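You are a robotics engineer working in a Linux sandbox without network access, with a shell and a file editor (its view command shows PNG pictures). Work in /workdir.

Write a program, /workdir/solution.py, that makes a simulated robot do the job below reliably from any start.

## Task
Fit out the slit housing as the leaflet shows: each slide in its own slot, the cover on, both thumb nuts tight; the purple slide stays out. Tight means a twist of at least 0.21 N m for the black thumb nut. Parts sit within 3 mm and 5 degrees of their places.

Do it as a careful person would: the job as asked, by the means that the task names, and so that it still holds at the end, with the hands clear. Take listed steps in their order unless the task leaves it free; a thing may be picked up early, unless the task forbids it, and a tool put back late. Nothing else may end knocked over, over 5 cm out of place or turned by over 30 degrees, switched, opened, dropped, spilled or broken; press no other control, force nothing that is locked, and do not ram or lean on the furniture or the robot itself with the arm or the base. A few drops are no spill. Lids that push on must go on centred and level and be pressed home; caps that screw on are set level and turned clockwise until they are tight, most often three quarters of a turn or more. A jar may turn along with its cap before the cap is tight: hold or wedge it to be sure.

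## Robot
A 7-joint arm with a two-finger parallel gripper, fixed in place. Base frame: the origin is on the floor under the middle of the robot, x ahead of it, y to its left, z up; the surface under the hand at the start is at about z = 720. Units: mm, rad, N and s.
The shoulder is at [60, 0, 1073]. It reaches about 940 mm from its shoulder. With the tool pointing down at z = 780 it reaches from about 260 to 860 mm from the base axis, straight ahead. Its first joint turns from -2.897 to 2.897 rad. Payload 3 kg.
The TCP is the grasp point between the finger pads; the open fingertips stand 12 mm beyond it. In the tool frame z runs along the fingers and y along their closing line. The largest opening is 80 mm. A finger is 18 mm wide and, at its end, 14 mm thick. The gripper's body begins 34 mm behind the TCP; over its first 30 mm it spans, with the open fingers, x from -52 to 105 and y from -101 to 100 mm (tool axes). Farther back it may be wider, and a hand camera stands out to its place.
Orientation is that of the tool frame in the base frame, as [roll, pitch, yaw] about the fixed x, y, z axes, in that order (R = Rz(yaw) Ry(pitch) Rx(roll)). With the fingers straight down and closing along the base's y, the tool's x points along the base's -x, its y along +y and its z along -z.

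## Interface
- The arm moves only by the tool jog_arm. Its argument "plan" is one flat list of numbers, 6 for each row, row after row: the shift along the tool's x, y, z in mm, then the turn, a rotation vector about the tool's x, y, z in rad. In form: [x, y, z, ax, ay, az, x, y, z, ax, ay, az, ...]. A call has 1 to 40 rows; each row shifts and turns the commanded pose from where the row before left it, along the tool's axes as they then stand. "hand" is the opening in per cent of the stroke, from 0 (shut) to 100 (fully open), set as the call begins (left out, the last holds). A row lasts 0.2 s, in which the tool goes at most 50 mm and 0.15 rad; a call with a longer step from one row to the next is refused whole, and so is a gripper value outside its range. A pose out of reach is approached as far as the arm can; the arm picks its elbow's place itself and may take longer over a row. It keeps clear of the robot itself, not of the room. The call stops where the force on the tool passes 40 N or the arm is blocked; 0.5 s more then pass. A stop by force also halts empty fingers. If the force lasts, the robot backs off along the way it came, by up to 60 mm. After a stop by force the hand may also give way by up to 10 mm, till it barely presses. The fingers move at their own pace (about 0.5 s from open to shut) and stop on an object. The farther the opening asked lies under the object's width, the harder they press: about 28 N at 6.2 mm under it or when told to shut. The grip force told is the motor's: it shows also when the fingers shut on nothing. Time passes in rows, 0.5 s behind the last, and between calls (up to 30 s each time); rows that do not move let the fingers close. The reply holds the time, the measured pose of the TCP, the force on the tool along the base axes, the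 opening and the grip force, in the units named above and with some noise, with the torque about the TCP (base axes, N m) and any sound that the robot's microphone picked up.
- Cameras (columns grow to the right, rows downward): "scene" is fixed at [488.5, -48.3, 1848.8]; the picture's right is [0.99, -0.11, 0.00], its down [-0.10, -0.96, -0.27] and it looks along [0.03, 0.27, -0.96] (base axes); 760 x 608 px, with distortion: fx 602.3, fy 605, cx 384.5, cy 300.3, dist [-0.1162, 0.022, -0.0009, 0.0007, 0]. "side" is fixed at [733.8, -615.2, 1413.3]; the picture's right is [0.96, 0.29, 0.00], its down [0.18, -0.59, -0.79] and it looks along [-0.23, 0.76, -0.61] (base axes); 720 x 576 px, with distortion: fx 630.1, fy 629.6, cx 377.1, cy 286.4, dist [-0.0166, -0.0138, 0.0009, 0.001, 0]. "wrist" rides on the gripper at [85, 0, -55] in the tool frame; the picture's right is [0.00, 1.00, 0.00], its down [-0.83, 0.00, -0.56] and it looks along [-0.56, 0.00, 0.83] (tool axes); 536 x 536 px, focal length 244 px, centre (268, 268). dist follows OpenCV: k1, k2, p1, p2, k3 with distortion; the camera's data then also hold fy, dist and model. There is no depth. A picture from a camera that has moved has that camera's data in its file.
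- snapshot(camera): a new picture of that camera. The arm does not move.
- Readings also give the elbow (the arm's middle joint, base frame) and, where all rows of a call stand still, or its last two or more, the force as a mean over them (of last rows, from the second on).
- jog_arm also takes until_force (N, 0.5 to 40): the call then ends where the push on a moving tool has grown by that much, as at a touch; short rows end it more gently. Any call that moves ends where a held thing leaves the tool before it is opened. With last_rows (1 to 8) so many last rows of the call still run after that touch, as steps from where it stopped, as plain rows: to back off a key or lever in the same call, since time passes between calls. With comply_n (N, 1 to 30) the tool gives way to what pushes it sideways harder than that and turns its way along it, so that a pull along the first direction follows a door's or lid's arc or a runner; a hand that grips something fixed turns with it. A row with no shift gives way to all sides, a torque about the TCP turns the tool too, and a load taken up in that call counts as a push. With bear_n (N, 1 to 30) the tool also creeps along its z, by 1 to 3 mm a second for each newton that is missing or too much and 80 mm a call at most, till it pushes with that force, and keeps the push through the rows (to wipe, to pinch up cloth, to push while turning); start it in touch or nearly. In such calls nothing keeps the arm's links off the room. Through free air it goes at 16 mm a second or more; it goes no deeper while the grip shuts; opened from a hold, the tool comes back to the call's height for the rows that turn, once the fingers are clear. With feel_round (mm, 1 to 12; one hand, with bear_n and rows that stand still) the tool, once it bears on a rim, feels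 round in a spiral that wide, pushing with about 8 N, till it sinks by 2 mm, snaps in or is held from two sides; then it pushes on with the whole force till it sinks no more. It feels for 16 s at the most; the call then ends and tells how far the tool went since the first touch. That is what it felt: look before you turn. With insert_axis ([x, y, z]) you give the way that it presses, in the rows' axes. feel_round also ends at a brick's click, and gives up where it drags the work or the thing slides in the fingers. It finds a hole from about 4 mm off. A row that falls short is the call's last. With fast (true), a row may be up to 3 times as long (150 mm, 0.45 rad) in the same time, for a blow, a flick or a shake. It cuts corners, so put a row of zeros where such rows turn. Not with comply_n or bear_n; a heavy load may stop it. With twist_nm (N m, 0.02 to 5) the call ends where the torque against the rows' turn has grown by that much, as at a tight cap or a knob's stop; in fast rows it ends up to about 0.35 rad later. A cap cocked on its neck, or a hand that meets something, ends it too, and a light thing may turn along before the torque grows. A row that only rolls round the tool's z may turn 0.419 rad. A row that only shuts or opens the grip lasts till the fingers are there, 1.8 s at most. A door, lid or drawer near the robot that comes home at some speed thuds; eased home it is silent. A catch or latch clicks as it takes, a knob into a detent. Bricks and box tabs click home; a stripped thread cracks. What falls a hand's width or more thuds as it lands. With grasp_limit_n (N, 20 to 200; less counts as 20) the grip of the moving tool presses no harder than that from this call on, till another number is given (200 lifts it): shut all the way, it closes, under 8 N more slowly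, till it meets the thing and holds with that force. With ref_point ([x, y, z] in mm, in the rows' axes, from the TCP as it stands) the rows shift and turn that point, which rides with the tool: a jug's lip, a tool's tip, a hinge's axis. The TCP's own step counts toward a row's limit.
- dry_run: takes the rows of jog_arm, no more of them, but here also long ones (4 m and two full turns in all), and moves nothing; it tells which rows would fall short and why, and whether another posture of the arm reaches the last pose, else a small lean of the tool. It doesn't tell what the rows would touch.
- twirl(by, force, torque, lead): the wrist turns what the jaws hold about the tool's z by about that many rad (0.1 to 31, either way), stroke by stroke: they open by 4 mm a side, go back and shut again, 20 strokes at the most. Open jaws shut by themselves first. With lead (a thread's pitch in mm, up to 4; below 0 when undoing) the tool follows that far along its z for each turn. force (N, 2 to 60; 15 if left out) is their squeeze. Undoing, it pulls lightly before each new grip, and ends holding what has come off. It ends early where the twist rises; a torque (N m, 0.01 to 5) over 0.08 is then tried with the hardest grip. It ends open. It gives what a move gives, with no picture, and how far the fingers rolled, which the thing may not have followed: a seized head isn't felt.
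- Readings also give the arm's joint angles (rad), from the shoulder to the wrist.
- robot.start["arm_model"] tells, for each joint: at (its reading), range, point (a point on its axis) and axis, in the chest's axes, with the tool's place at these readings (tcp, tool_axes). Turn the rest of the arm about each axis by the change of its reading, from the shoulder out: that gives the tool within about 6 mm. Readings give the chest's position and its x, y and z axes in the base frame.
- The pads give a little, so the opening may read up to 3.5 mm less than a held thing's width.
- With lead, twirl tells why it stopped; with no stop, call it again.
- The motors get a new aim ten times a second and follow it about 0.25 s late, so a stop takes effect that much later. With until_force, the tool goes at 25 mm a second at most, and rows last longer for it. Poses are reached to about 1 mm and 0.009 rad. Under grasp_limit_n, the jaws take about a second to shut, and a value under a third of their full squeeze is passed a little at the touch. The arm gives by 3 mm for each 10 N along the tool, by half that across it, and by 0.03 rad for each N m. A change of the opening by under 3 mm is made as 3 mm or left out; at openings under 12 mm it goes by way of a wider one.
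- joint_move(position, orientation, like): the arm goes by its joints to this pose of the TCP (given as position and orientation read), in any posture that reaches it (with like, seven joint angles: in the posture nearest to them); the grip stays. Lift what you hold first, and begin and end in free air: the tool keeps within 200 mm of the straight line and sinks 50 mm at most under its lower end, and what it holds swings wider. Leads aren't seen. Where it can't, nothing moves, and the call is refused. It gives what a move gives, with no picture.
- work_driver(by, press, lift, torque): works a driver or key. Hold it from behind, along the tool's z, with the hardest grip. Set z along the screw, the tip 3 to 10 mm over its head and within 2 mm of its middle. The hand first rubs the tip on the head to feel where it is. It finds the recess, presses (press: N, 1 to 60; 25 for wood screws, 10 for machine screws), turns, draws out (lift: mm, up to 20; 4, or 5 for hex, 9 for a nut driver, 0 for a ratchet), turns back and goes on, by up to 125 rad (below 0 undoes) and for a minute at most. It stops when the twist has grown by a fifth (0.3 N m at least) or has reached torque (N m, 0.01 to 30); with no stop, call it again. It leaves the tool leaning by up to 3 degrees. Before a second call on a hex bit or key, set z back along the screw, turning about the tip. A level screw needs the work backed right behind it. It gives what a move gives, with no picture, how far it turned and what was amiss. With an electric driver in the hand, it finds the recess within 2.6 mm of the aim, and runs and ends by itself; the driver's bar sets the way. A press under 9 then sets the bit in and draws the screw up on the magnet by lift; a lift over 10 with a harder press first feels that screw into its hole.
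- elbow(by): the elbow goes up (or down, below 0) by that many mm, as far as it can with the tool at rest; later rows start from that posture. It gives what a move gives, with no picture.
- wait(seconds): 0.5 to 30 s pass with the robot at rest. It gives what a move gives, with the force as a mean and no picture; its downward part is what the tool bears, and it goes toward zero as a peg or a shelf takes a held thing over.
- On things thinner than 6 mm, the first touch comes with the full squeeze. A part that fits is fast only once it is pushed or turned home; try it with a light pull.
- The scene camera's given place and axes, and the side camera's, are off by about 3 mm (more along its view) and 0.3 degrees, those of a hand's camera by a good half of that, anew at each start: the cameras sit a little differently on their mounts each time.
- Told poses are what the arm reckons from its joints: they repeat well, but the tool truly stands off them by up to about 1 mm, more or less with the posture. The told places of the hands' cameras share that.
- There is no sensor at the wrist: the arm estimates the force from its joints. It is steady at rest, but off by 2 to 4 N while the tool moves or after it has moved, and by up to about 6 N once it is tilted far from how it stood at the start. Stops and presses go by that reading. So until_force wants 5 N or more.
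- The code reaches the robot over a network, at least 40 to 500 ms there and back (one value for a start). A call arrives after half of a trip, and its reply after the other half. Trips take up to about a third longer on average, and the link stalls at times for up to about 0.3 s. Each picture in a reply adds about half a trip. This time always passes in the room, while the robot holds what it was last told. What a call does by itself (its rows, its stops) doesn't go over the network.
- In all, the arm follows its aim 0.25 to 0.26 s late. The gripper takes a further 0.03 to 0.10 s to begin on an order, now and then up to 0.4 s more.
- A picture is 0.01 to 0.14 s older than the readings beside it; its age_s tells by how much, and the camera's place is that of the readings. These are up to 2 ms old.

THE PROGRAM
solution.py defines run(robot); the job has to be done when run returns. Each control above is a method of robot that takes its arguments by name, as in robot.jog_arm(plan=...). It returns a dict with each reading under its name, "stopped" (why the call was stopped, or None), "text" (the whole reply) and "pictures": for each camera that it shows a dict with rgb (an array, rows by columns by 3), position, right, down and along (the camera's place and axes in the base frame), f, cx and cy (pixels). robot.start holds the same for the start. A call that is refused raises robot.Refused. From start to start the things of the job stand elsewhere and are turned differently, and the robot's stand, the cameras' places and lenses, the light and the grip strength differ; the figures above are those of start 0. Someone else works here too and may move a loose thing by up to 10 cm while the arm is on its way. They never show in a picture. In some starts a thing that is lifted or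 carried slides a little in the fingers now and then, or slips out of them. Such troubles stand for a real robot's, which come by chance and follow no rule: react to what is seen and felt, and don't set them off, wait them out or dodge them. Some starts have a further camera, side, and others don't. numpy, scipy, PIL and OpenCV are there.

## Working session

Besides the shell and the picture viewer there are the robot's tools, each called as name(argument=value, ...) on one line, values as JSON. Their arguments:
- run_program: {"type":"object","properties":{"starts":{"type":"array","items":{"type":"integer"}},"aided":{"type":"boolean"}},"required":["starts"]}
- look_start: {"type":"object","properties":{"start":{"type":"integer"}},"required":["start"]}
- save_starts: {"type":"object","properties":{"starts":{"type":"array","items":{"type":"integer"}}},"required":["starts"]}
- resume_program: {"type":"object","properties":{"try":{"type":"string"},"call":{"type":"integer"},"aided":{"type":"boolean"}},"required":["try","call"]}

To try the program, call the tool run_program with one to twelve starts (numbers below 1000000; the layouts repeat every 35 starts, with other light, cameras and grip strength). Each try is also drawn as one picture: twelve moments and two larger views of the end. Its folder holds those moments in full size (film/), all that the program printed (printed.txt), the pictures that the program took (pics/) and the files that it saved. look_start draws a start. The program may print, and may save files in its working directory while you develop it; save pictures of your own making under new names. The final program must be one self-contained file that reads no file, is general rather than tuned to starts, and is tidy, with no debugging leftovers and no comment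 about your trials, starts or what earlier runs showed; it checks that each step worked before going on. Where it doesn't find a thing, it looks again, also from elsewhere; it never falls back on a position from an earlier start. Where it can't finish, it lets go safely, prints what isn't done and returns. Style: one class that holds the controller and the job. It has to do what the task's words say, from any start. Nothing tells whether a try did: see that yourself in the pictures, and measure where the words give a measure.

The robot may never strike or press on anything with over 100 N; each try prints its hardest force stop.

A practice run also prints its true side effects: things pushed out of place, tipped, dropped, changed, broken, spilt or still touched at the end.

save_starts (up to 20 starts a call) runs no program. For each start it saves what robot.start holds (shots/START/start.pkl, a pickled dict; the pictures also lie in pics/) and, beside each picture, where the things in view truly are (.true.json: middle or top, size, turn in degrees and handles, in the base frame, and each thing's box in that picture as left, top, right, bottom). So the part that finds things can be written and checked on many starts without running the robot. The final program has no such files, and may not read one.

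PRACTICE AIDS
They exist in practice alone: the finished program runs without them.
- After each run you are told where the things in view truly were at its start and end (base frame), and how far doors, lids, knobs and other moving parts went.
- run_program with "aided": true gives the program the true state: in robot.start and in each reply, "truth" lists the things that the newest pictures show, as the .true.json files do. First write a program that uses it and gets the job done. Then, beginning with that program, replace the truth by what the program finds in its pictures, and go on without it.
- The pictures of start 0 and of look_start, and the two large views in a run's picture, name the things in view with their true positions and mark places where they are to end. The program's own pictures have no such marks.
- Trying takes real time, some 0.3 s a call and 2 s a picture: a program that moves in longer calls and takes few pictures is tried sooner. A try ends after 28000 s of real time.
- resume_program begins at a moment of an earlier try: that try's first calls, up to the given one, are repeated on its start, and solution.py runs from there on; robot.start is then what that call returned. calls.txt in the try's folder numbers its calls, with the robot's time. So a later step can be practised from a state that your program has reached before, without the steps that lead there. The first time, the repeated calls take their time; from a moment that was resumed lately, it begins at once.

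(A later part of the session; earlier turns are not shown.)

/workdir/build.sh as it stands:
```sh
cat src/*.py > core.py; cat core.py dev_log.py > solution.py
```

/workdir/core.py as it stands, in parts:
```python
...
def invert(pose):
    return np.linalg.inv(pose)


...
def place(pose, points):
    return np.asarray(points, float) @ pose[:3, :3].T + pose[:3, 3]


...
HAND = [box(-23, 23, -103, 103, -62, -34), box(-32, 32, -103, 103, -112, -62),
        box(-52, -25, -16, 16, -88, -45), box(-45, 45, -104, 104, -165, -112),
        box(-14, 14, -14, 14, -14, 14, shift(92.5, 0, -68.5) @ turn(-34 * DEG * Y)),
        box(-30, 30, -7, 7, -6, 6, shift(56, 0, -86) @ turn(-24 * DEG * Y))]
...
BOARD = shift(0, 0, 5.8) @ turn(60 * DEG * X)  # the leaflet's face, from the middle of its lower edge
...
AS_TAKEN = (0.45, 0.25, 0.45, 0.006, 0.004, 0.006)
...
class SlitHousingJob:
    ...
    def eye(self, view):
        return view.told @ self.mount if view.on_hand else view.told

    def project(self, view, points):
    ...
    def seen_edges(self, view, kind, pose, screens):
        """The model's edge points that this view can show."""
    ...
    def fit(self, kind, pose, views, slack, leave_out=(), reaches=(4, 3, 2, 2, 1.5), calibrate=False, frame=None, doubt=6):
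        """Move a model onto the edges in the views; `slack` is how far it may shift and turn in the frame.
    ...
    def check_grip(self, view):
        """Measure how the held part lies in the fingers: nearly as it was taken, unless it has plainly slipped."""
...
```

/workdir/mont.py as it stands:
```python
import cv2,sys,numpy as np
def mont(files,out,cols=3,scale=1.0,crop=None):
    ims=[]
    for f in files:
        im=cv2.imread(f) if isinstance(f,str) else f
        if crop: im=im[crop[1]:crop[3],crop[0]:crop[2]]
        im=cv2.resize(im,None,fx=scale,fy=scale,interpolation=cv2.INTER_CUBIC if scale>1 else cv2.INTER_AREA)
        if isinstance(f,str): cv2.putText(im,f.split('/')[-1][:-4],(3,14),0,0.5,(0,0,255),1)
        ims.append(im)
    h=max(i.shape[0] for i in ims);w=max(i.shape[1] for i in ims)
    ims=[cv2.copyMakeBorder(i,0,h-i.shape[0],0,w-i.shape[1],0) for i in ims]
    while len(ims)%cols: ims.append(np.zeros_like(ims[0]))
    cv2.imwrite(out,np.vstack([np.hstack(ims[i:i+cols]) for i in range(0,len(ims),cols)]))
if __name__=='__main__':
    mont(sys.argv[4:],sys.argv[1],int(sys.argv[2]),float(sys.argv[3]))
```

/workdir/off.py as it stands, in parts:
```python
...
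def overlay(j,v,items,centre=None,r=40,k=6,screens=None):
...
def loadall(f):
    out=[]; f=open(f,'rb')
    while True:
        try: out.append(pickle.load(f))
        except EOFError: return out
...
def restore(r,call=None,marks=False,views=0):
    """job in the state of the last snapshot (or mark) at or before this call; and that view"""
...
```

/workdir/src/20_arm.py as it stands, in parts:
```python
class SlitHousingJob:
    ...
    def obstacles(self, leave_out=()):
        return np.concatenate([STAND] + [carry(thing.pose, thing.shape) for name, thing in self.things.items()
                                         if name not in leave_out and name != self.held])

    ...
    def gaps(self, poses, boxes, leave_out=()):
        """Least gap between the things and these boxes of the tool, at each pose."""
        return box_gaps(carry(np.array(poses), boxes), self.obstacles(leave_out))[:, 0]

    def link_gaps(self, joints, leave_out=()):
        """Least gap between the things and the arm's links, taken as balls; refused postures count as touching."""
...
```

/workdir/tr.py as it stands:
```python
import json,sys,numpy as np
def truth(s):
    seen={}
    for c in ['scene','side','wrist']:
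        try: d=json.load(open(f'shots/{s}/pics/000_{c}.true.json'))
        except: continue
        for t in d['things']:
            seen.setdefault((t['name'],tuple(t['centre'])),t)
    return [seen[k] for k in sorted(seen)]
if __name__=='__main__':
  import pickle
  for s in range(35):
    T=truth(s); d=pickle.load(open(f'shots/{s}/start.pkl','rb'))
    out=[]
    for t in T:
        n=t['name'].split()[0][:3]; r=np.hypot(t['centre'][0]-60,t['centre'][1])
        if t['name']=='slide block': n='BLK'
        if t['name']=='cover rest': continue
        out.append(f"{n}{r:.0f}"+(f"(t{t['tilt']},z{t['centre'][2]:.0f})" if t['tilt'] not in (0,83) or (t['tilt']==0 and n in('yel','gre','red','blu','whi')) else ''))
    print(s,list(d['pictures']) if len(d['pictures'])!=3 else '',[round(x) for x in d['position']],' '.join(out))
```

View /workdir/runs/057_start69/film.png

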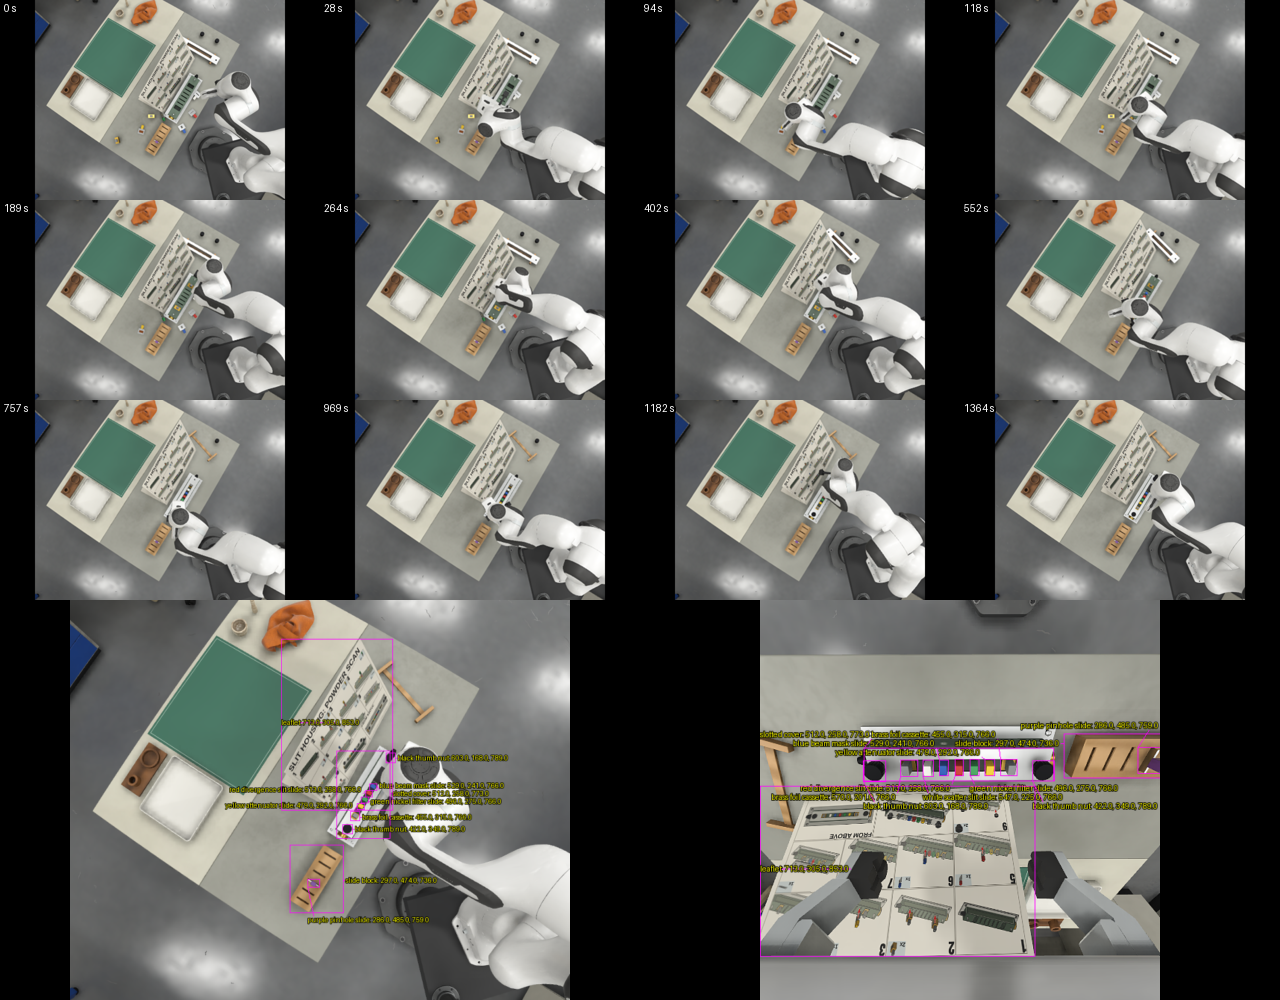

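```bash
cd /workdir && sh build.sh; awk '$2>=170 && $2<=290' runs/057_start69/calls.txt | grep -E "snapshot" | tr '\n' ';'; echo; grep -E "PICK|INSERT|SITS" runs/057_start69/dev.txt | head -9 | cut -c1-120; cat off.py; cat audit.py | head -30; cat audit_head.py | head -40
```

```text
112 170.4 s snapshot;118 195.4 s snapshot;127 208.7 s snapshot;134 217.6 s snapshot;141 232.2 s snapshot;150 245.4 s snapshot;156 254.4 s snapshot;162 262.9 s snapshot;171 274.4 s snapshot;174 276.4 s snapshot;
[34] PICK fcas (-450.7,216.3,45.3) w12 o26 lean0 cost0.1 slant0
[41] PICK fcas (-447.7,213.4,45.3) w12 o26 lean0 cost0.1 slant0
[52] INSERT fcas lean0 cam+0.0 h0 cost0.0
[71]  SITS fcas 0.66/0.69 -0.2
[71] PICK scas (-212.6,107.7,47.3) w16 o30 lean5 cost0.4 slant0
[87] INSERT scas lean4 cam-0.1 h2 cost0.0
[112]  SITS scas 0.68/0.68 0.0
[112] PICK yell (-295.2,124.2,16.1) w16 o30 lean2 cost0.3 slant0
[138] PICK yell (-278.8,165.0,19.1) w16 o30 lean53 cost1.3 slant0
import pickle,glob,json,numpy as np,cv2,importlib
from core import *
from mont import mont
from tr import truth
np.set_printoptions(precision=2,suppress=True,linewidth=170)
class Fake:
    def __init__(s,n): s.start=pickle.load(open(f'shots/{n}/start.pkl','rb'))
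def job(run):
    n=int(run.split('start')[1]); d=pickle.load(open(f'runs/{run}/log.pkl','rb'))
    j=SlitHousingJob(Fake(n%35)); j.bench=d['H']; V=[]
    for e in d['log']:
        j.pose=e['pose']; j.width=e['width']; v=j.view_of(e['pic'],True); v.tag=e['tag']; V.append(v)
    return j,V,truth(n%35)
def tpose(t):
    R=turn(t['yaw']*DEG*Z)@turn(t['tilt']*DEG*Y); return shift(*t['centre'])@R@shift(0,0,-t['size'][2]/2)
def overlay(j,v,items,centre=None,r=40,k=6,screens=None):
    if centre is None: x0=y0=0; im=v.image
    else:
        u=j.project(v,np.array([centre]))[0]; x0,y0=int(u[0])-r,int(u[1])-r
        im=cv2.copyMakeBorder(v.image,600,600,600,600,0)[y0+600:y0+600+2*r,x0+600:x0+600+2*r]
    im=cv2.resize(np.clip(im,0,255).astype(np.uint8)[...,::-1],None,fx=k,fy=k,interpolation=cv2.INTER_CUBIC)
    for kind,pose in items:
        if not len(MODELS[kind].edges): continue
        e=j.seen_edges(v,kind,pose,np.zeros((0,4,4)))
        for u in j.project(v,place(pose,e[:,0])): cv2.circle(im,(int((u[0]-x0+.5)*k),int((u[1]-y0+.5)*k)),1 if k>2 else 0,(255,0,255),-1)
    return im
def relog(run):
    n=int(run.split('start')[1]); d=pickle.load(open(f'runs/{run}/log.pkl','rb'))
    j=SlitHousingJob(Fake(n%35)); j.bench=d['H']; V=[]
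    for e in d['log']:
        j.pose=e['pose']; j.width=e['width']; j.mount=e['mount']; v=j.view_of(e['pic'],True); v.tag=e['tag']; v.truth=e['truth']; V.append(v)
    return j,V
def ortho(j,v,F,xr,yr,res,grid=5,gain=1):
    xs=np.arange(xr[0],xr[1],res); ys=np.arange(yr[1],yr[0],-res)
    P=place(F,np.stack([*np.meshgrid(xs,ys),np.zeros((len(ys),len(xs)))],-1))
    im=np.clip(j.sample(v.image,j.project(v,P))*gain,0,255).astype(np.uint8)[...,::-1].copy()
    if grid:
        for x in np.arange(np.ceil(xr[0]/grid)*grid,xr[1],grid):
            u=int(round((x-xr[0])/res)); im[::6,min(u,im.shape[1]-1)]=(0,255,255); cv2.putText(im,'%g'%x,(u,10),0,.35,(0,255,255))
        for y in np.arange(np.ceil(yr[0]/grid)*grid,yr[1],grid):
            u=int(round((yr[1]-y)/res)); im[min(u,im.shape[0]-1),::6]=(0,255,255); cv2.putText(im,'%g'%y,(0,u),0,.35,(0,255,255))
    return im
def known(r):
    run=sorted(glob.glob(f'runs/009_start{r}')+glob.glob(f'runs/01[5-6]_start{r}'))[-1][5:]
    j,V,T=job(run); j.things,j.bench,j.mount=pickle.load(open(f'v/things{r}.pkl','rb'))
    for v in V: j.balance(v)
    return j,V,T
def loadall(f):
    out=[]; f=open(f,'rb')
    while True:
        try: out.append(pickle.load(f))
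        except EOFError: return out
def rundir(r):
    return sorted(glob.glob(f'runs/{r}' if '_' in str(r) else f'runs/*_start{r}'))[-1]
def picture(d,k):
    f=sorted(glob.glob(d+'/pics/*_wrist.png'),key=lambda f:int(f.split('/')[-1].split('_')[0]))[1:][k]; p=json.load(open(f[:-3]+'json')); p['rgb']=cv2.imread(f)[...,::-1].copy(); return p
def restore(r,call=None,marks=False,views=0):
    """job in the state of the last snapshot (or mark) at or before this call; and that view"""
    d=rundir(r); n=int(d.split('start')[1]); j=SlitHousingJob(Fake(n%35)); S=loadall(d+'/states.pkl')
    def view(k):
        j.__dict__.update(pickle.loads(pickle.dumps(S[k]['state']))); v=j.view_of(picture(d,k),True); v.tag=S[k]['tag']; v.call=S[k]['call']; return v
    V=[view(k) for k in range(len(S)) if 'survey' in S[k]['tag']] if marks else []
    ks=[k for k in range(len(S)) if call is None or S[k]['call']<=call]
    W=[view(k) for k in ks[-max(1,views):]]
    if marks: j.__dict__.update([m for m in loadall(d+'/marks.pkl') if call is None or m['call']<=call][-1]['state'])
    j.views=V
    for v in V: j.balance(v)
    return j,(W if views else W[-1])
def world(n):
    """job whose things stand at the true places of layout n (the housing from the scene picture)"""
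    import os
    j=SlitHousingJob(Fake(n)); T=truth(n); f=f'v/bench{n}.pkl'
    if not os.path.exists(f):
        v=j.view_of(j.robot.start['pictures']['scene'],False); j.bench=j.spot_housing(v)[0]
        H=j.hunt('housing',j.bench@spread(steps(15,3),steps(15,3),yaws=steps(3,1)*DEG),[v],ON_TOP,tries=6)[0]
        b=[t for t in T if t['name']=='slide block']
        if b:
            B=tpose(b[0]); B=B@turn(np.pi*Z*(B[:3,0]@H[:3,0]<0)); H=B@shift((invert(B)@H)[0,3],0,0); H[2,3]=720
        pickle.dump(H,open(f,'wb'))
    j.bench=H=pickle.load(open(f,'rb')); j.put('bench','bench',H); j.put('housing','housing',H)
    j.put('leaflet','leaflet',H@shift(30,97,0)); j.put('block','block',H@shift(-305,0,0))
    for t in T:
        w=t['name'].split(); P=tpose(t)
        if t['name']=='leaflet':
            L=flat(*t['centre'][:2],720,t['yaw']*DEG); j.put('leaflet','leaflet',L@shift(0,-97,0))
        elif t['name']=='slide block': j.put('block','block',P)
        elif t['name']=='slotted cover': j.put('cover','cover',P); j.put('rest','rest',raised(P,-14))
        elif w[-1] in('nut','cassette'): j.put(('second ' if 'first '+w[-1] in j.things else 'first ')+w[-1],w[-1],P)
        elif w[-1]=='slide': j.put(w[0],'slide',P)
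    j.places={"first cassette": (POCKETS[0], 0, 16), "second cassette": (POCKETS[1], 0, 16),
              **{name: (x, 0, 16) for name, x in zip(('yellow','green','red','blue','white'), SLOTS)}, "cover": (0, 0, TOP),
              "first nut": (STUDS[0], 0, TOP + 6), "second nut": (STUDS[1], 0, TOP + 6)}
    j.bare=lambda p:(lambda q:(q[...,0]>-500)&(q[...,0]<540)&(q[...,1]>-135)&(q[...,1]<255))(place(invert(H),p))
    return j

def run(robot):
    j = resumed(robot)
    def yaw(name):
        r = robot.snapshot(camera='wrist')
        t = min([t for t in r['truth'] if 'nut' in t['name']], key=lambda t: norm(j.middle(name) - t['centre'])); return t['yaw']
    def goto(name):
        seats = j.seats(name)
        placing = j.best_placing(name, invert(NUT_GRIP), NUT_OPENING, seats, True, lenient=True)
        j.set_opening(NUT_OPENING, grasp_limit_n=200)
        j.travel(raised(placing.target @ NUT_GRIP, LIFT), placing.joints)
        centre = (j.housing_error([j.snap()]) @ seats[0] @ NUT_GRIP)[:3, 3]
        j.round_nut(centre); return centre
    def row(*v, n=1, **k):
        j.note(j.robot.jog_arm(plan=[float(x) for x in v] * n, **k)); j.aim = j.pose if j.reply['stopped'] else j.aim @ shift(*np.array(v[:3]) * n) @ turn(np.array(v[3:]) * n); return j.reply
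    name = NUTS[0]; c = goto(name); y0 = yaw(name); D = []
    def now():
        t = min([t for t in j.reply['truth'] if 'nut' in t['name']], key=lambda t: norm(j.middle(name) - t['centre'])); return (y0 - t['yaw'] + 180) % 360 - 180
    j.set_opening(0)
    for k in range(8):
        while now() > -60: row(0,0,0,0,0,-.1,n=2)
        for _ in range(30):
            r = row(0,0,0,0,0,.06); D.append((k, now(), r['wrist_torque'][2], r['joint angles'][6]))
            if now() > -5: break
        j.set_opening(42); D.append((k, 999, j.reply['wrist_torque'][2], 0)); j.round_nut(c); j.set_opening(0)
    np.save('curve.npy', D)
    row(0,0,0,0,0,-.1,n=10); j.set_opening(42); out = [now()]
    for g in (20, 20, 20, 23, 23, 26, 26, 30, 30, 35, 35, 200, 200):
        j.line(j.aim @ turn(-1.2 * Z)); j.round_nut(c); j.set_opening(0, grasp_limit_n=g); r = row(0,0,0,0,0,.04,n=30); j.set_opening(42)
        out.append((r['gripper_force'], now()))

def run(robot):
    j = resumed(robot)
    def yaw(name):
        r = robot.snapshot(camera='wrist')
        t = min([t for t in r['truth'] if 'nut' in t['name']], key=lambda t: norm(j.middle(name) - t['centre'])); return t['yaw']
    def goto(name):
        seats = j.seats(name)
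        placing = j.best_placing(name, invert(NUT_GRIP), NUT_OPENING, seats, True, lenient=True)
        j.set_opening(NUT_OPENING, grasp_limit_n=200)
        j.travel(raised(placing.target @ NUT_GRIP, LIFT), placing.joints)
        centre = (j.housing_error([j.snap()]) @ seats[0] @ NUT_GRIP)[:3, 3]
        j.round_nut(centre); return centre
    def row(*v, n=1, **k):
        j.note(j.robot.jog_arm(plan=[float(x) for x in v] * n, **k)); j.aim = j.pose if j.reply['stopped'] else j.aim @ shift(*np.array(v[:3]) * n) @ turn(np.array(v[3:]) * n); return j.reply
```

```bash
cd /workdir && export OMP_NUM_THREADS=1 && sed -n '/PICK yell/,/SITS yell/p' runs/057_start69/dev.txt | cut -c1-140; cat > /tmp/a.py <<'E'
from off import *
ims=[]
for c in (118,134,141,150,156,171):
    j,v=restore('057_start69',c); im=overlay(j,v,[('leaflet',j.things['leaflet'].pose)],None,k=1); cv2.putText(im,str(v.call),(3,14),0,.5,(0,255,255)); ims.append(cv2.resize(im,(400,400),interpolation=cv2.INTER_AREA))
    print(c,(invert(j.bench)@j.things['leaflet'].pose)[:3,3],(invert(j.bench)@j.pose)[:3,3], j.link_gaps(j.joints[None]))
mont(ims,'v/a.png',3)
E
PYTHONPATH=. python3 /tmp/a.py
```

```text
[112] PICK yell (-295.2,124.2,16.1) w16 o30 lean2 cost0.3 slant0
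[118]  confirm yell 0.65/0.65 moved 1.2 [-1.  -0.4 -0. ]
[126]   lifted 33.6 15.1
[127]   grip 0.57/0.84 (0.0,-0.2,0.6|0.0,0.1,-0.1) 
[134]   grip 0.57/0.84 (-0.0,-0.0,-0.0|-0.0,-0.0,0.1) 
[138]  laid down {'yell': ('(-230.2,165.0,1.5)', True)}
[138] PICK yell (-278.8,165.0,19.1) w16 o30 lean53 cost1.3 slant0
[141]  confirm yell 0.73/0.73 moved 0.7 [-0.5  0.4 -0. ]
[149]   lifted 33.9 15.4
[150]   grip 0.44/0.74 (-0.3,-0.2,-0.1|0.3,-0.0,-0.1) 
[150] INSERT yell lean30 cam-0.5 h18 cost0.4
[156]   housing 0.79/0.79 (0.3,0.9,-0.5|0.0,0.0,0.0)
[156]   grip 0.45/0.75 (0.1,-0.2,0.0|0.1,-0.0,-0.0) 
[161]   caught True (-0.6,0.2,18.2|-0.2,-0.1,-0.3)
[162]   grip 0.30/0.69 (0.4,0.2,0.2|-0.2,0.1,0.1) 
[162]   caught True (-0.8,0.7,17.8|0.0,-0.0,-0.3)
[174]   housing 0.76/0.76 (0.5,-0.3,-0.3|-0.0,-0.0,0.1)
[174]  SITS yell 0.70/0.70 -0.2Traceback (most recent call last):
  File "/tmp/a.py", line 1, in <module>
    from off import *
  File "/workdir/off.py", line 1, in <module>
    import pickle,glob,json,numpy as np,cv2,importlib
ModuleNotFoundError: No module named 'cv2'
```

View /workdir/v/a.png

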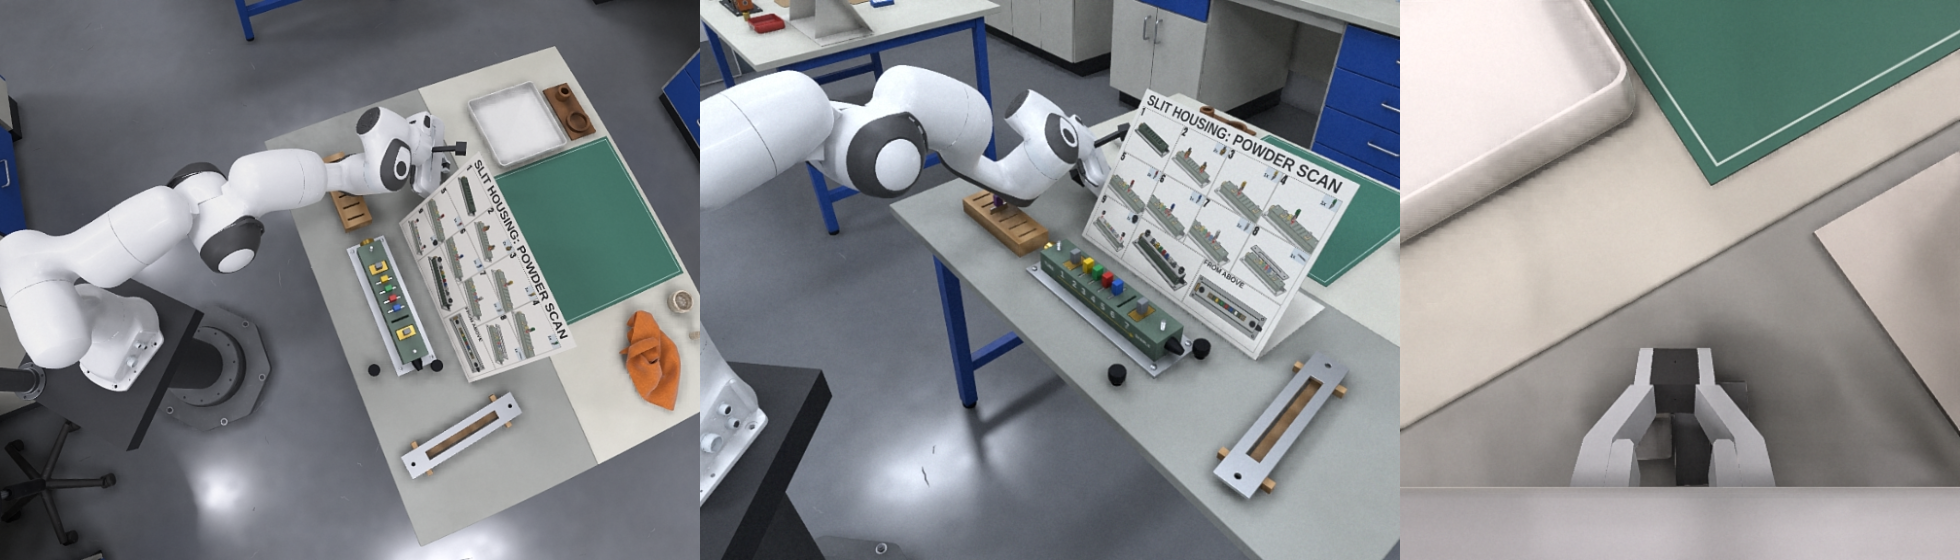

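```bash
cd /workdir && export OMP_NUM_THREADS=1 && cp /tmp/a.py t41.py && python3 t41.py
```

```text
118 [57.49 60.13 -0.  ] [-295.28  123.82   87.48] [100.]
134 [57.49 60.13 -0.  ] [-276.05  164.69   88.58] [58.14]
141 [57.49 60.13 -0.  ] [-278.88  165.4    91.48] [100.]
150 [57.49 60.13 -0.  ] [-278.95  164.62   89.88] [100.]
156 [57.49 60.13 -0.  ] [-37.11  -0.68 139.68] [100.]
171 [57.49 60.13 -0.  ] [-82.57 -30.03 144.48] [100.]
```

View /workdir/v/a.png

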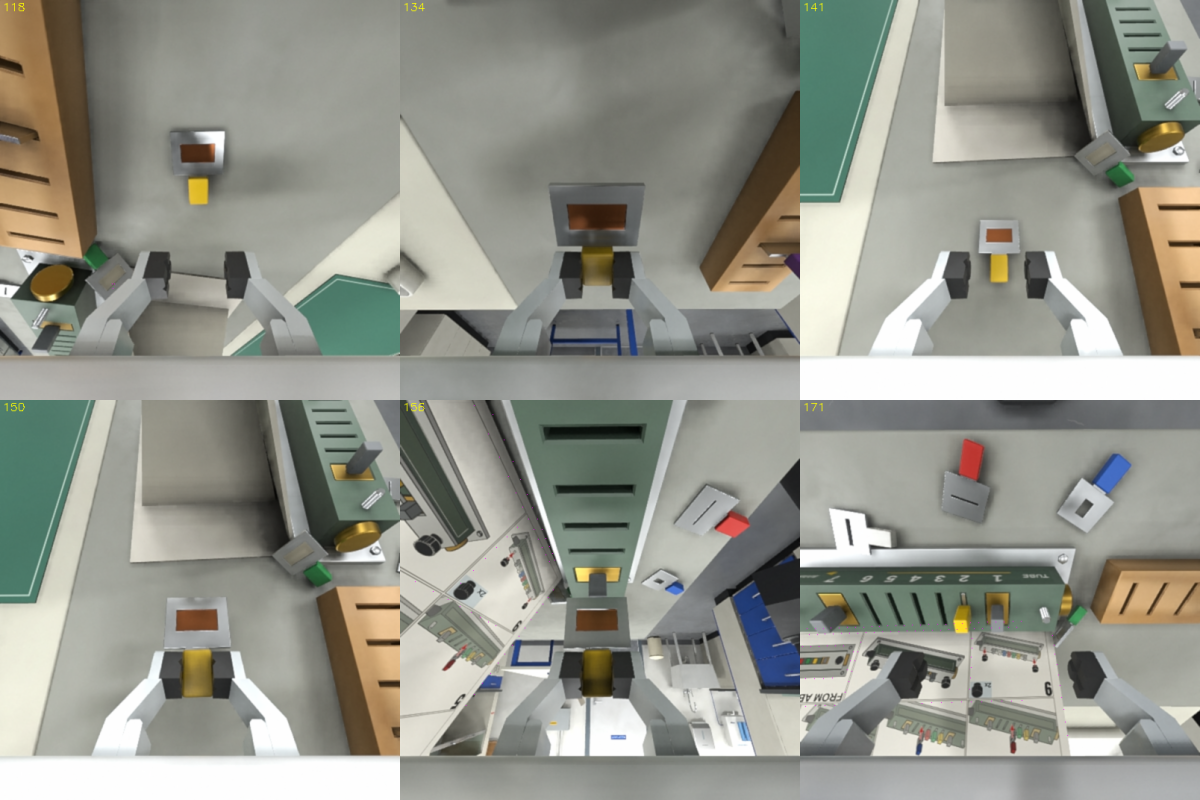

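```bash
cd /workdir && export OMP_NUM_THREADS=1 && cat > t41.py <<'E'
from off import *
S=loadall('runs/057_start69/states.pkl')
for s in S:
    c=s['call']
    if c<31 or c>300: continue
    j,v=restore('057_start69',c)
    if 'leaflet' not in j.things: continue
    L=j.things['leaflet'].pose
    n=len(j.seen_edges(v,'leaflet',L,j.obstacles(['leaflet'])))
    if n>30: print(c,s['tag'][:30],place(L,[0,97,0])[:2],n,round(j.fit('leaflet',L,[v],AS_TAKEN,['leaflet'])[1],2))
E
python3 t41.py; sed -n '/SITS yell/,/SITS gree/p' runs/057_start69/dev.txt | cut -c1-140; ls runs/057_start69/film
```

```text
34 read_leaflet/prepare/logged/pe [661.3  331.11] 80 0.66
56 insert/insert/install/logged/p [661.3  331.11] 59 0.54
68 look_from/sits/install/logged/ [661.3  331.11] 48 0.51
71 look_from/sits/install/logged/ [661.3  331.11] 65 0.52
78 confirm/reach_down/pick/pick/t [661.3  331.11] 79 0.55
87 pick/pick/take/install/logged/ [661.3  331.11] 101 0.56
95 insert/insert/install/logged/p [661.3  331.11] 90 0.59
101 insert/insert/install/logged/p [661.3  331.11] 47 0.59
109 look_from/sits/install/logged/ [661.3  331.11] 73 0.57
112 look_from/sits/install/logged/ [661.3  331.11] 75 0.6
156 insert/insert/install/logged/p [661.3  331.11] 52 0.55
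171 look_from/sits/install/logged/ [661.3  331.11] 60 0.51
174 look_from/sits/install/logged/ [661.3  331.11] 66 0.62
230 insert/insert/install/logged/p [661.3  331.11] 58 0.13
245 look_from/sits/install/logged/ [661.3  331.11] 62 0.27
248 look_from/sits/install/logged/ [661.3  331.11] 67 0.25
255 confirm/reach_down/pick/pick/t [661.3  331.11] 54 0.26
269 pick/pick/take/install/logged/ [661.3  331.11] 58 0.21
276 insert/insert/install/logged/p [661.3  331.11] 62 0.03
282 insert/insert/install/logged/p [661.3  331.11] 47 0.07
290 look_from/sits/install/logged/ [661.3  331.11] 66 0.28
293 look_from/sits/install/logged/ [661.3  331.11] 78 0.18
[174]  SITS yell 0.70/0.70 -0.2
[174]  layover gree None 1s
[174] PICK gree (-188.6,29.9,25.9) w12 o40 lean25 cost3.2 slant44
[179]  confirm gree 0.58/0.59 moved 0.6 [-0.3  0.4  0. ]
[187]   lifted 33.4 10.7
[188]   grip 0.38/0.55 (-0.0,-0.5,0.1|1.7,0.2,1.7) 
[188]  layover gree None 1s
[193]   grip 0.36/0.70 (2.7,0.0,6.7|-0.4,-0.0,-0.9) 
[197]  laid down {'gree': ('(-248.5,203.2,28.6)', False)}
[209]  find gree 0.64 (-262.5,236.5,1.5) t83
[209]  looked round (-289.0,187.0,12.7)
[209] PICK gree (-302.4,208.7,19.1) w16 o30 lean53 cost1.4 slant0
[215]  confirm gree 0.65/0.65 moved 0.6 [-0.3 -0.2 -0. ]
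[223]   lifted 34.3 15.4
[224]   grip 0.46/0.78 (-0.1,0.1,-0.2|-0.2,0.0,0.1) 
[224] INSERT gree lean30 cam-0.5 h11 cost0.3
[230]   housing 0.76/0.76 (0.2,0.4,-0.6|0.0,0.0,0.1)
[230]   grip 0.53/0.89 (-0.0,-0.1,0.4|0.1,-0.1,-0.1) 
[235]   caught True (-0.1,0.2,11.5|0.3,-0.1,-0.0)
[236]   grip 0.37/0.85 (0.2,-0.0,0.0|0.1,0.0,-0.0) 
[236]   caught True (-0.3,0.1,11.5|0.2,-0.0,-0.1)
[248]   housing 0.76/0.76 (0.3,-0.3,-0.5|0.0,0.0,0.0)
[248]  SITS gree 0.71/0.71 -0.3
00_0s.png
01_28s.png
02_94s.png
03_118s.png
04_189s.png
05_264s.png
06_402s.png
07_552s.png
08_757s.png
09_969s.png
10_1182s.png
11_1364s.png
```

```bash
cd /workdir && export OMP_NUM_THREADS=1 && cat > t41.py <<'E'
from off import *
ims=[]
S=[s['call'] for s in loadall('runs/057_start69/states.pkl') if 175<s['call']<226]; print(S)
for c in S:
    j,v=restore('057_start69',c); im=overlay(j,v,[],None,k=1); cv2.putText(im,str(v.call),(3,14),0,.5,(0,255,255))
    L=j.things['leaflet'].pose
    for a,b in (((-211,0,0),(-211,195,0)),((-211,0,0),place(BOARD,(-211,300,0))),((-211,195,0),(211,195,0))):
        P=place(L,np.linspace(a,b,20)); P=P[place(invert(j.eye(v)),P)[:,2]>10]
        for u in j.project(v,P): cv2.circle(im,(int(u[0]),int(u[1])),2,(255,0,255),-1)
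    ims.append(cv2.resize(im,(360,360),interpolation=cv2.INTER_AREA))
    print(c,(invert(j.bench)@j.pose)[:3,3], j.link_gaps(j.joints[None]), j.gaps([j.pose],HAND))
mont(ims,'v/a.png',4)
E
python3 t41.py
```

```text
[179, 188, 193, 201, 205, 209, 215, 224]
179 [-188.01   30.     98.08] [100.] [25.]
188 [-188.78   30.78   97.48] [100.] [25.]
193 [-300.31  180.18  101.18] [100.] [25.]
201 [-283.83  186.9   141.48] [100.] [25.]
205 [-288.85  157.13  141.98] [50.82] [24.33]
209 [-255.67   15.92  141.48] [100.] [25.]
215 [-302.01  208.6    90.78] [88.32] [25.]
224 [-301.94  208.96   91.48] [89.89] [25.]
```

View /workdir/v/a.png

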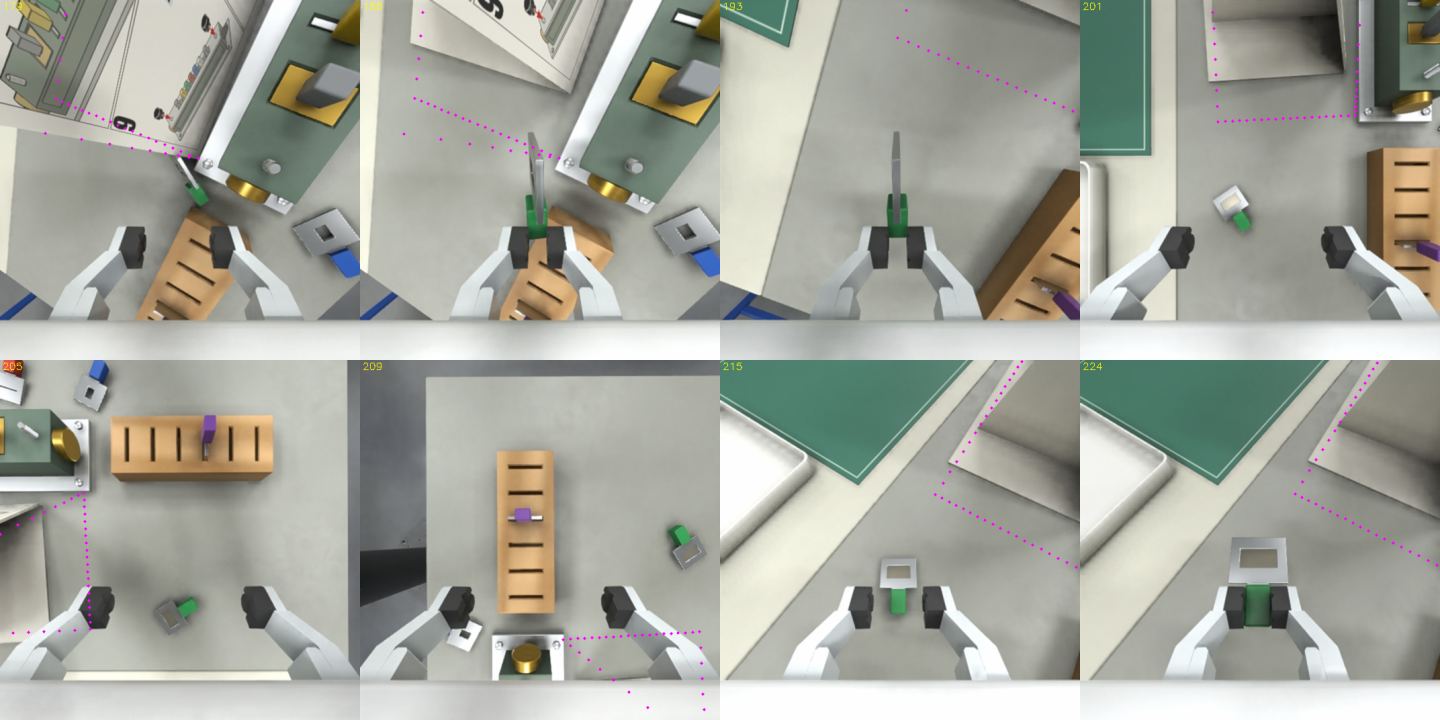

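```bash
cd /workdir && export OMP_NUM_THREADS=1 && cat > t41.py <<'E'
from off import *
ims=[]
for c in (468,477,484):
    j,v=restore('057_start66',c); im=overlay(j,v,[],None,k=1); cv2.putText(im,str(v.call),(3,14),0,.5,(0,255,255))
    a=j.in_hand.copy(); j.check_grip(v)
    for P,col in ((a,(255,0,255)),(j.in_hand,(0,255,0))):
        e=j.seen_edges(v,'cover',v.tool@P,np.zeros((0,4,4)))
        for u in j.project(v,place(v.tool@P,e[:,0])): cv2.circle(im,(int(u[0]),int(u[1])),1,col,-1)
    ims.append(im)
mont(ims,'v/a.png',3)
E
python3 t41.py; cat src/30_vision.py | sed -n 1,235p
```

```text
    # ------------------------------------------------------------ pictures

    def view_of(self, picture, on_hand):
        told = shift(*picture["position"])
        told[:3, :3] = Rotation.from_matrix(
            np.array([picture["right"], picture["down"], picture["along"]]).T).as_matrix()
        image = cv2.GaussianBlur(np.asarray(picture["rgb"], np.float32), (0, 0), 0.6)
        view = SimpleNamespace(
            told=told, on_hand=on_hand, image=image, tool=self.pose, dist=picture.get("dist"),
            focal=np.array([picture["f"], picture.get("fy", picture["f"])]),
            centre=np.array([picture["cx"], picture["cy"]]) - 0.5,
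            hand=carry(self.pose, HAND[:1] + self.fingers(max(0.0, self.width))))
        self.balance(view)
        return view

    def balance(self, view):
        """Scale the colours so that the bench reads 1, 1, 1."""
        if self.bench is None:
            grey = np.median(view.image.reshape(-1, 3), axis=0)
        else:
            spots = place(self.bench, [(x, y, 0) for x in range(-500, 520, 12) for y in range(-130, 250, 12)])
            screens = np.concatenate([view.hand, self.obstacles(["bench", "unknown"])])
            spots = spots[self.inside(view, self.project(view, spots))]
            spots = spots[~hidden(self.eye(view)[:3, 3], spots, screens)]
            enough = len(spots) > 60 or self.grey is None
            grey = np.median(self.sample(view.image, self.project(view, spots)), axis=0) if enough else self.grey
            self.grey = grey if self.grey is None else self.grey
        view.rgb = view.image / np.maximum(grey, 20).astype(np.float32)
        view.grain = grain_of(view.rgb)

    def snap(self):
        return self.view_of(self.robot.snapshot(camera="wrist")["pictures"]["wrist"], True)

    def eye(self, view):
        return view.told @ self.mount if view.on_hand else view.told

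    def project(self, view, points):
        local = place(invert(self.eye(view)), points)
        depth = local[..., 2:]
        plane = np.where(depth > 1, local[..., :2] / np.maximum(depth, 1), 9.0)
        if view.dist is not None:
            k1, k2, p1, p2, k3 = view.dist
            x, y = np.moveaxis(np.clip(plane, -1.3, 1.3), -1, 0)
            rr = x * x + y * y
            gain = 1 + rr * (k1 + rr * (k2 + rr * k3))
            plane = np.stack([x * gain + 2 * p1 * x * y + p2 * (rr + 2 * x * x),
                              y * gain + p1 * (rr + 2 * y * y) + 2 * p2 * x * y], -1)
        return plane * view.focal + view.centre

    @staticmethod
    def inside(view, pixels, border=3):
        return ((pixels > border) & (pixels < np.array(view.image.shape[1::-1]) - 1 - border)).all(-1)

    @staticmethod
    def sample(image, pixels):
        count = pixels[..., 0].size
        grid = np.resize(pixels.astype(np.float32), (count // 1024 + 1, 1024, 2)) if count else np.zeros((1, 1, 2), "f")
        values = cv2.remap(image, grid, None, cv2.INTER_LINEAR, borderMode=cv2.BORDER_REPLICATE)
        return values.reshape(-1, *image.shape[2:])[:count].reshape(*pixels.shape[:-1], *image.shape[2:])

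    # ------------------------------------------------------------ fitting models to edges

    @staticmethod
    def shown(kind, facing):
        """Which edges show, by how their two faces are turned toward the eye."""
        return (facing.max(0) > 0.02) & ((facing.min(0) <= 0.02) | (not MODELS[kind].outline))

    def seen_edges(self, view, kind, pose, screens):
        """The model's edge points that this view can show."""
        edges, eye = MODELS[kind].edges, self.eye(view)[:3, 3]
        points = place(pose, edges[:, 0])
        toward = (eye - points) @ pose[:3, :3]
        facing = np.einsum("nj,nkj->kn", toward / norm(toward)[:, None], edges[:, 2:4])
        good = self.shown(kind, facing) & self.inside(view, self.project(view, points))
        screens = np.concatenate([screens, view.hand, carry(pose, MODELS[kind].screens)])
        good[good] = ~hidden(eye, points[good], screens)
        if MODELS[kind].outline:
            good[good] = ~hidden(eye, 2 * points[good] - eye, carry(pose, MODELS[kind].screens))
        one, two = np.where(facing.min(0) < 0, abs(facing), 1)[..., None]
        outward = two * edges[:, 2] + one * edges[:, 3]  # where a rounded edge shows
        edges = edges.copy()
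        edges[:, 0] += edges[:, 5] * (outward / norm(outward)[:, None] - edges[:, 2] - edges[:, 3])
        return edges[good]

    def rate(self, kind, poses, views):
        """How well the model's edges run along edges in the views, for each of many poses."""
        edges, total, count = MODELS[kind].edges, np.zeros(len(poses)), np.full(len(poses), 5.0)
        edges = edges[::max(1, len(edges) // 70), :4].transpose(1, 2, 0).astype(np.float32)
        for view in views:
            local = (invert(self.eye(view)) @ poses).astype(np.float32)
            points, along, *faces = local[:, :3, :3] @ edges[:, None]
            points = points + local[:, :3, 3:]
            plane = points[:, :2] / np.maximum(points[:, 2:], 1)
            pixels = plane.transpose(0, 2, 1) * np.float32(view.focal) + np.float32(view.centre)
            good = self.shown(kind, -(np.array(faces) * points).sum(2)) & self.inside(view, pixels)
            dx, dy = (along[:, :2] - plane * along[:, 2:]).transpose(1, 0, 2)
            grain = self.sample(view.grain, pixels)
            total += (good * (grain[..., 0] * (dy * dy - dx * dx) - 2 * grain[..., 1] * dx * dy)
                      / (dx * dx + dy * dy + 1e-9)).sum(1)
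            count += good.sum(1)
        return total / count

    def showing(self, views, point, leave_out=(), most=4):
        """The views in which a point is in plain sight, the nearest first."""
        points, screens = np.array([point]), self.obstacles(["bench", "unknown", *leave_out])
        views = [view for view in views if self.inside(view, self.project(view, points), 12)[0]
                 and not hidden(self.eye(view)[:3, 3], points, np.concatenate([screens, view.hand]))[0]]
        return sorted(views, key=lambda view: norm(self.eye(view)[:3, 3] - point) / view.focal[0])[:most]

    def match(self, view, edges, pose, reach):
        """Search across each edge point: its place, normal in the picture, miss in pixels and contrast."""
        points = place(pose, edges[:, 0])
        pixels = self.project(view, points)
        along = self.project(view, points + edges[:, 1] @ pose[:3, :3].T) - pixels
        normals = along[:, ::-1] * (1, -1) / np.maximum(norm(along), 1e-6)[:, None]
        side = ((self.project(view, points + edges[:, 4] @ pose[:3, :3].T) - pixels) * normals).sum(1)
        offsets = np.arange(-reach - 1.5, reach + 2, 0.5)
        profile = self.sample(view.rgb, pixels[:, None] + offsets[:, None] * normals[:, None])
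        change = (profile[:, 2:] - profile[:, :-2]) / (0.35 + 0.65 * profile[:, 1:-1].mean(2, keepdims=True))
        light = change.mean(2)
        strength = np.hypot(light, 1.5 * norm(change - light[..., None]))
        sided = norm(edges[:, 4]) > 0
        strength[sided] = np.maximum(0, -light * np.sign(side)[:, None])[sided]
        before, peak, after = strength[:, :-2], strength[:, 1:-1], strength[:, 2:]
        offsets = offsets[2:-2]
        merit = (peak >= before) * (peak >= after) * peak / (peak + 0.15) * np.exp(-(offsets / (reach + 0.5)) ** 2)
        best = np.arange(len(points)), merit.argmax(1)
        bend = np.minimum(before[best] + after[best] - 2 * peak[best], -1e-6)
        miss = offsets[best[1]] + np.clip(0.25 * (before[best] - after[best]) / bend, -0.5, 0.5)
        contrast = np.where(merit[best] > 0, peak[best] ** 2 / (peak[best] ** 2 + 0.04 ** 2), 0)
        return points, normals, miss, contrast

    def fit(self, kind, pose, views, slack, leave_out=(), reaches=(4, 3, 2, 2, 1.5), calibrate=False, frame=None, doubt=6):
        """Move a model onto the edges in the views; `slack` is how far it may shift and turn in the frame.

        Gives the pose and the share of the model's edge points that were met, with `doubt` more counted as missed.
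        """
        screens = self.obstacles(["bench", "unknown", *leave_out])
        seen = [(view, self.seen_edges(view, kind, pose, screens)) for view in views]
        seen = [(view, edges) for view, edges in seen if len(edges) >= 8]
        if not seen:
            return pose, 0.0
        stiffness = 1 / np.r_[slack, [2.0] * 3 + [0.003] * 3 if calibrate else [1e-6] * 6] ** 2
        moved = np.r_[np.zeros(6), calibrate * self.mount[:3, 3], calibrate * rotvec(self.mount)]
        if frame is None:
            frame = shift(*place(pose, MODELS[kind].edges[:, 0].mean(0)))
        for reach in reaches:
            matrix, vector, met = np.diag(stiffness), -stiffness * moved, []
            for view, edges in seen:
                points, normals, miss, contrast = self.match(view, edges, pose, reach)
                eye = self.eye(view)
                local = place(invert(eye), points)
                slope = np.c_[normals, -(normals * local[:, :2]).sum(1) / local[:, 2]] * view.focal[0] / local[:, 2:]
                push = slope @ eye[:3, :3].T @ frame[:3, :3]
                rows = np.c_[push, np.cross(place(invert(frame), points), push), -slope, -np.cross(local, slope)]
                weight = contrast / (1 + (miss / (0.3 * reach)) ** 2)
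                matrix += rows.T * weight @ rows
                vector += rows.T * weight @ miss
                met.append(contrast * np.exp(-(miss / max(1.0, view.focal[0] / local[:, 2].mean() * 0.7)) ** 2))
            step = np.linalg.solve(matrix, vector)
            moved += step
            pose = frame @ shift(*step[:3]) @ turn(step[3:6]) @ invert(frame) @ pose
            if calibrate:
                self.mount = self.mount @ shift(*step[6:9]) @ turn(step[9:])
        met = np.concatenate(met)
        return pose, met.sum() / (len(met) + doubt)

    def hunt(self, kind, poses, views, slack, leave_out=(), tries=4, **options):
        """The best of the fits that begin at the most promising of many poses."""
        rating = np.concatenate([self.rate(kind, poses[i:i + 1500], views[:3]) for i in range(0, len(poses), 1500)])
        marks = np.einsum("nij,mj->nmi", poses[:, :3, :3], corners(MODELS[kind].shape[:1])) + poses[:, None, :3, 3]
        fits = []
        for _ in range(tries):
            best = rating.argmax()
            fits.append(self.fit(kind, poses[best], views, slack, leave_out, **options))
            rating[norm(marks - marks[best]).max(1) < 8] = -1
        return max(fits, key=lambda fit: fit[1])

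    # ------------------------------------------------------------ finding things

    def put(self, name, kind, pose):
        self.things[name] = SimpleNamespace(kind=kind, pose=pose, shape=MODELS[kind].shape, sure=True, seen_close=False)

    def grid(self, area, pitch, heights):
        """Points over the bench, by height, row and column."""
        z, y, x = np.meshgrid(heights, np.arange(*area[2:], pitch), np.arange(*area[:2], pitch), indexing="ij")
        return place(self.bench, np.stack([x, y, z], -1))

    def spot_housing(self, view):
        """The housing's rough place as the one long green thing in a view, and how well it stands out."""
        xs, ys = np.arange(-400, 1100, 3.0), np.arange(-950, 950, 3.0)
        pixels = self.project(view, np.stack([*np.meshgrid(xs, ys), np.full((len(ys), len(xs)), BENCH_Z + TOP)], -1))
        inside, light = self.inside(view, pixels), np.log(self.sample(view.image, pixels) + 8)
        green = light[..., 1] - (light[..., 0] + light[..., 2]) / 2
        green = (np.clip((green - np.median(green[inside])) / 0.1, 0, 1) * inside).astype(np.float32)
        x, y = np.meshgrid(steps(180, 3), steps(180, 3))
        found = []
        for yaw in np.arange(0, 180, 2) * DEG:
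            u, v = abs(x * np.cos(yaw) + y * np.sin(yaw)), abs(y * np.cos(yaw) - x * np.sin(yaw))
            inner, outer = (u < 145) & (v < 30), (u < 175) & (v < 65) & ~((u < 150) & (v < 35))
            _, score, _, (column, row) = cv2.minMaxLoc(cv2.filter2D(green, -1, inner / inner.sum() - outer / outer.sum()))
            found.append((flat(xs[column], ys[row], BENCH_Z, yaw), score))
        pose, score = max(found, key=lambda item: item[1])
        return pose @ turn(np.pi * Z * (pose[:3, 1] @ pose[:3, 3] < 0)), score

    def find_housing(self, views):
        """Fit the housing, and with it the camera's place on the hand, from views in opposite directions."""
        near = self.showing(views, place(self.bench, TOP * Z), most=9)
        near = [view for view in near if abs(view.told[:3, 0] @ self.bench[:3, 1]) > 0.9 and view.told[2, 3] > BENCH_Z + 250]
        pair = [next(view for view in near if side * view.told[:3, 0] @ self.bench[:3, 1] > 0) for side in (1, -1)]
        poses = self.bench @ spread(steps(39, 3), steps(21, 3), yaws=steps(5, 1) * DEG)
        pose = max((self.hunt("housing", poses, [view], ON_TOP, tries=8) for view in pair), key=lambda fit: fit[1])[0]
        fits = [[self.hunt("housing", pose @ spread(x + steps(10, 2), steps(8, 2)), [view], ON_TOP) for view in pair]
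                for x in steps(72, SLOTS[1] - SLOTS[0])]  # one slot may have been taken for another
        (one, _), (two, _) = max(fits, key=lambda both: both[0][1] + both[1][1])
        pose = blend(one, two, 0.5)
        self.mount = self.mount @ shift(*((pose - one)[:3, 3] @ pair[0].told[:3, :3]))
        for _ in range(2):
            pose, score = self.fit("housing", pose, views, (10, 10, 1, 1e-4, 1e-4, 0.05), reaches=(3, 2, 2, 1.5, 1.5),
                                   calibrate=True)
        return pose, score

    def find_leaflet(self, views):
        near = self.showing(views, place(self.bench, (30, 110, 40)), ["leaflet"], 5)
        poses = self.bench @ spread([30], 110 + steps(72, 2), yaws=steps(20, 0.8) * DEG)
        pose = self.hunt("leaflet", poses, near, (1, 10, 0.01, 1e-4, 1e-4, 0.1), ["leaflet"])[0]
        poses = pose @ spread(steps(140, 2), steps(9, 1.5), yaws=steps(1, 0.5) * DEG)
        return self.hunt("leaflet", poses, near, ON_TOP, ["leaflet"], 6)

    def find_level(self, name, foot, views):
        """Sweep the whole bench for a long thing that lies level, with its foot at this height."""
        heights = MODELS[name].edges[:, 0, 2]
        edges = MODELS[name].edges[heights > heights.max() - 2]
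        points = self.grid(BENCH_AREA, 3, [foot + heights.max()])[0]
```

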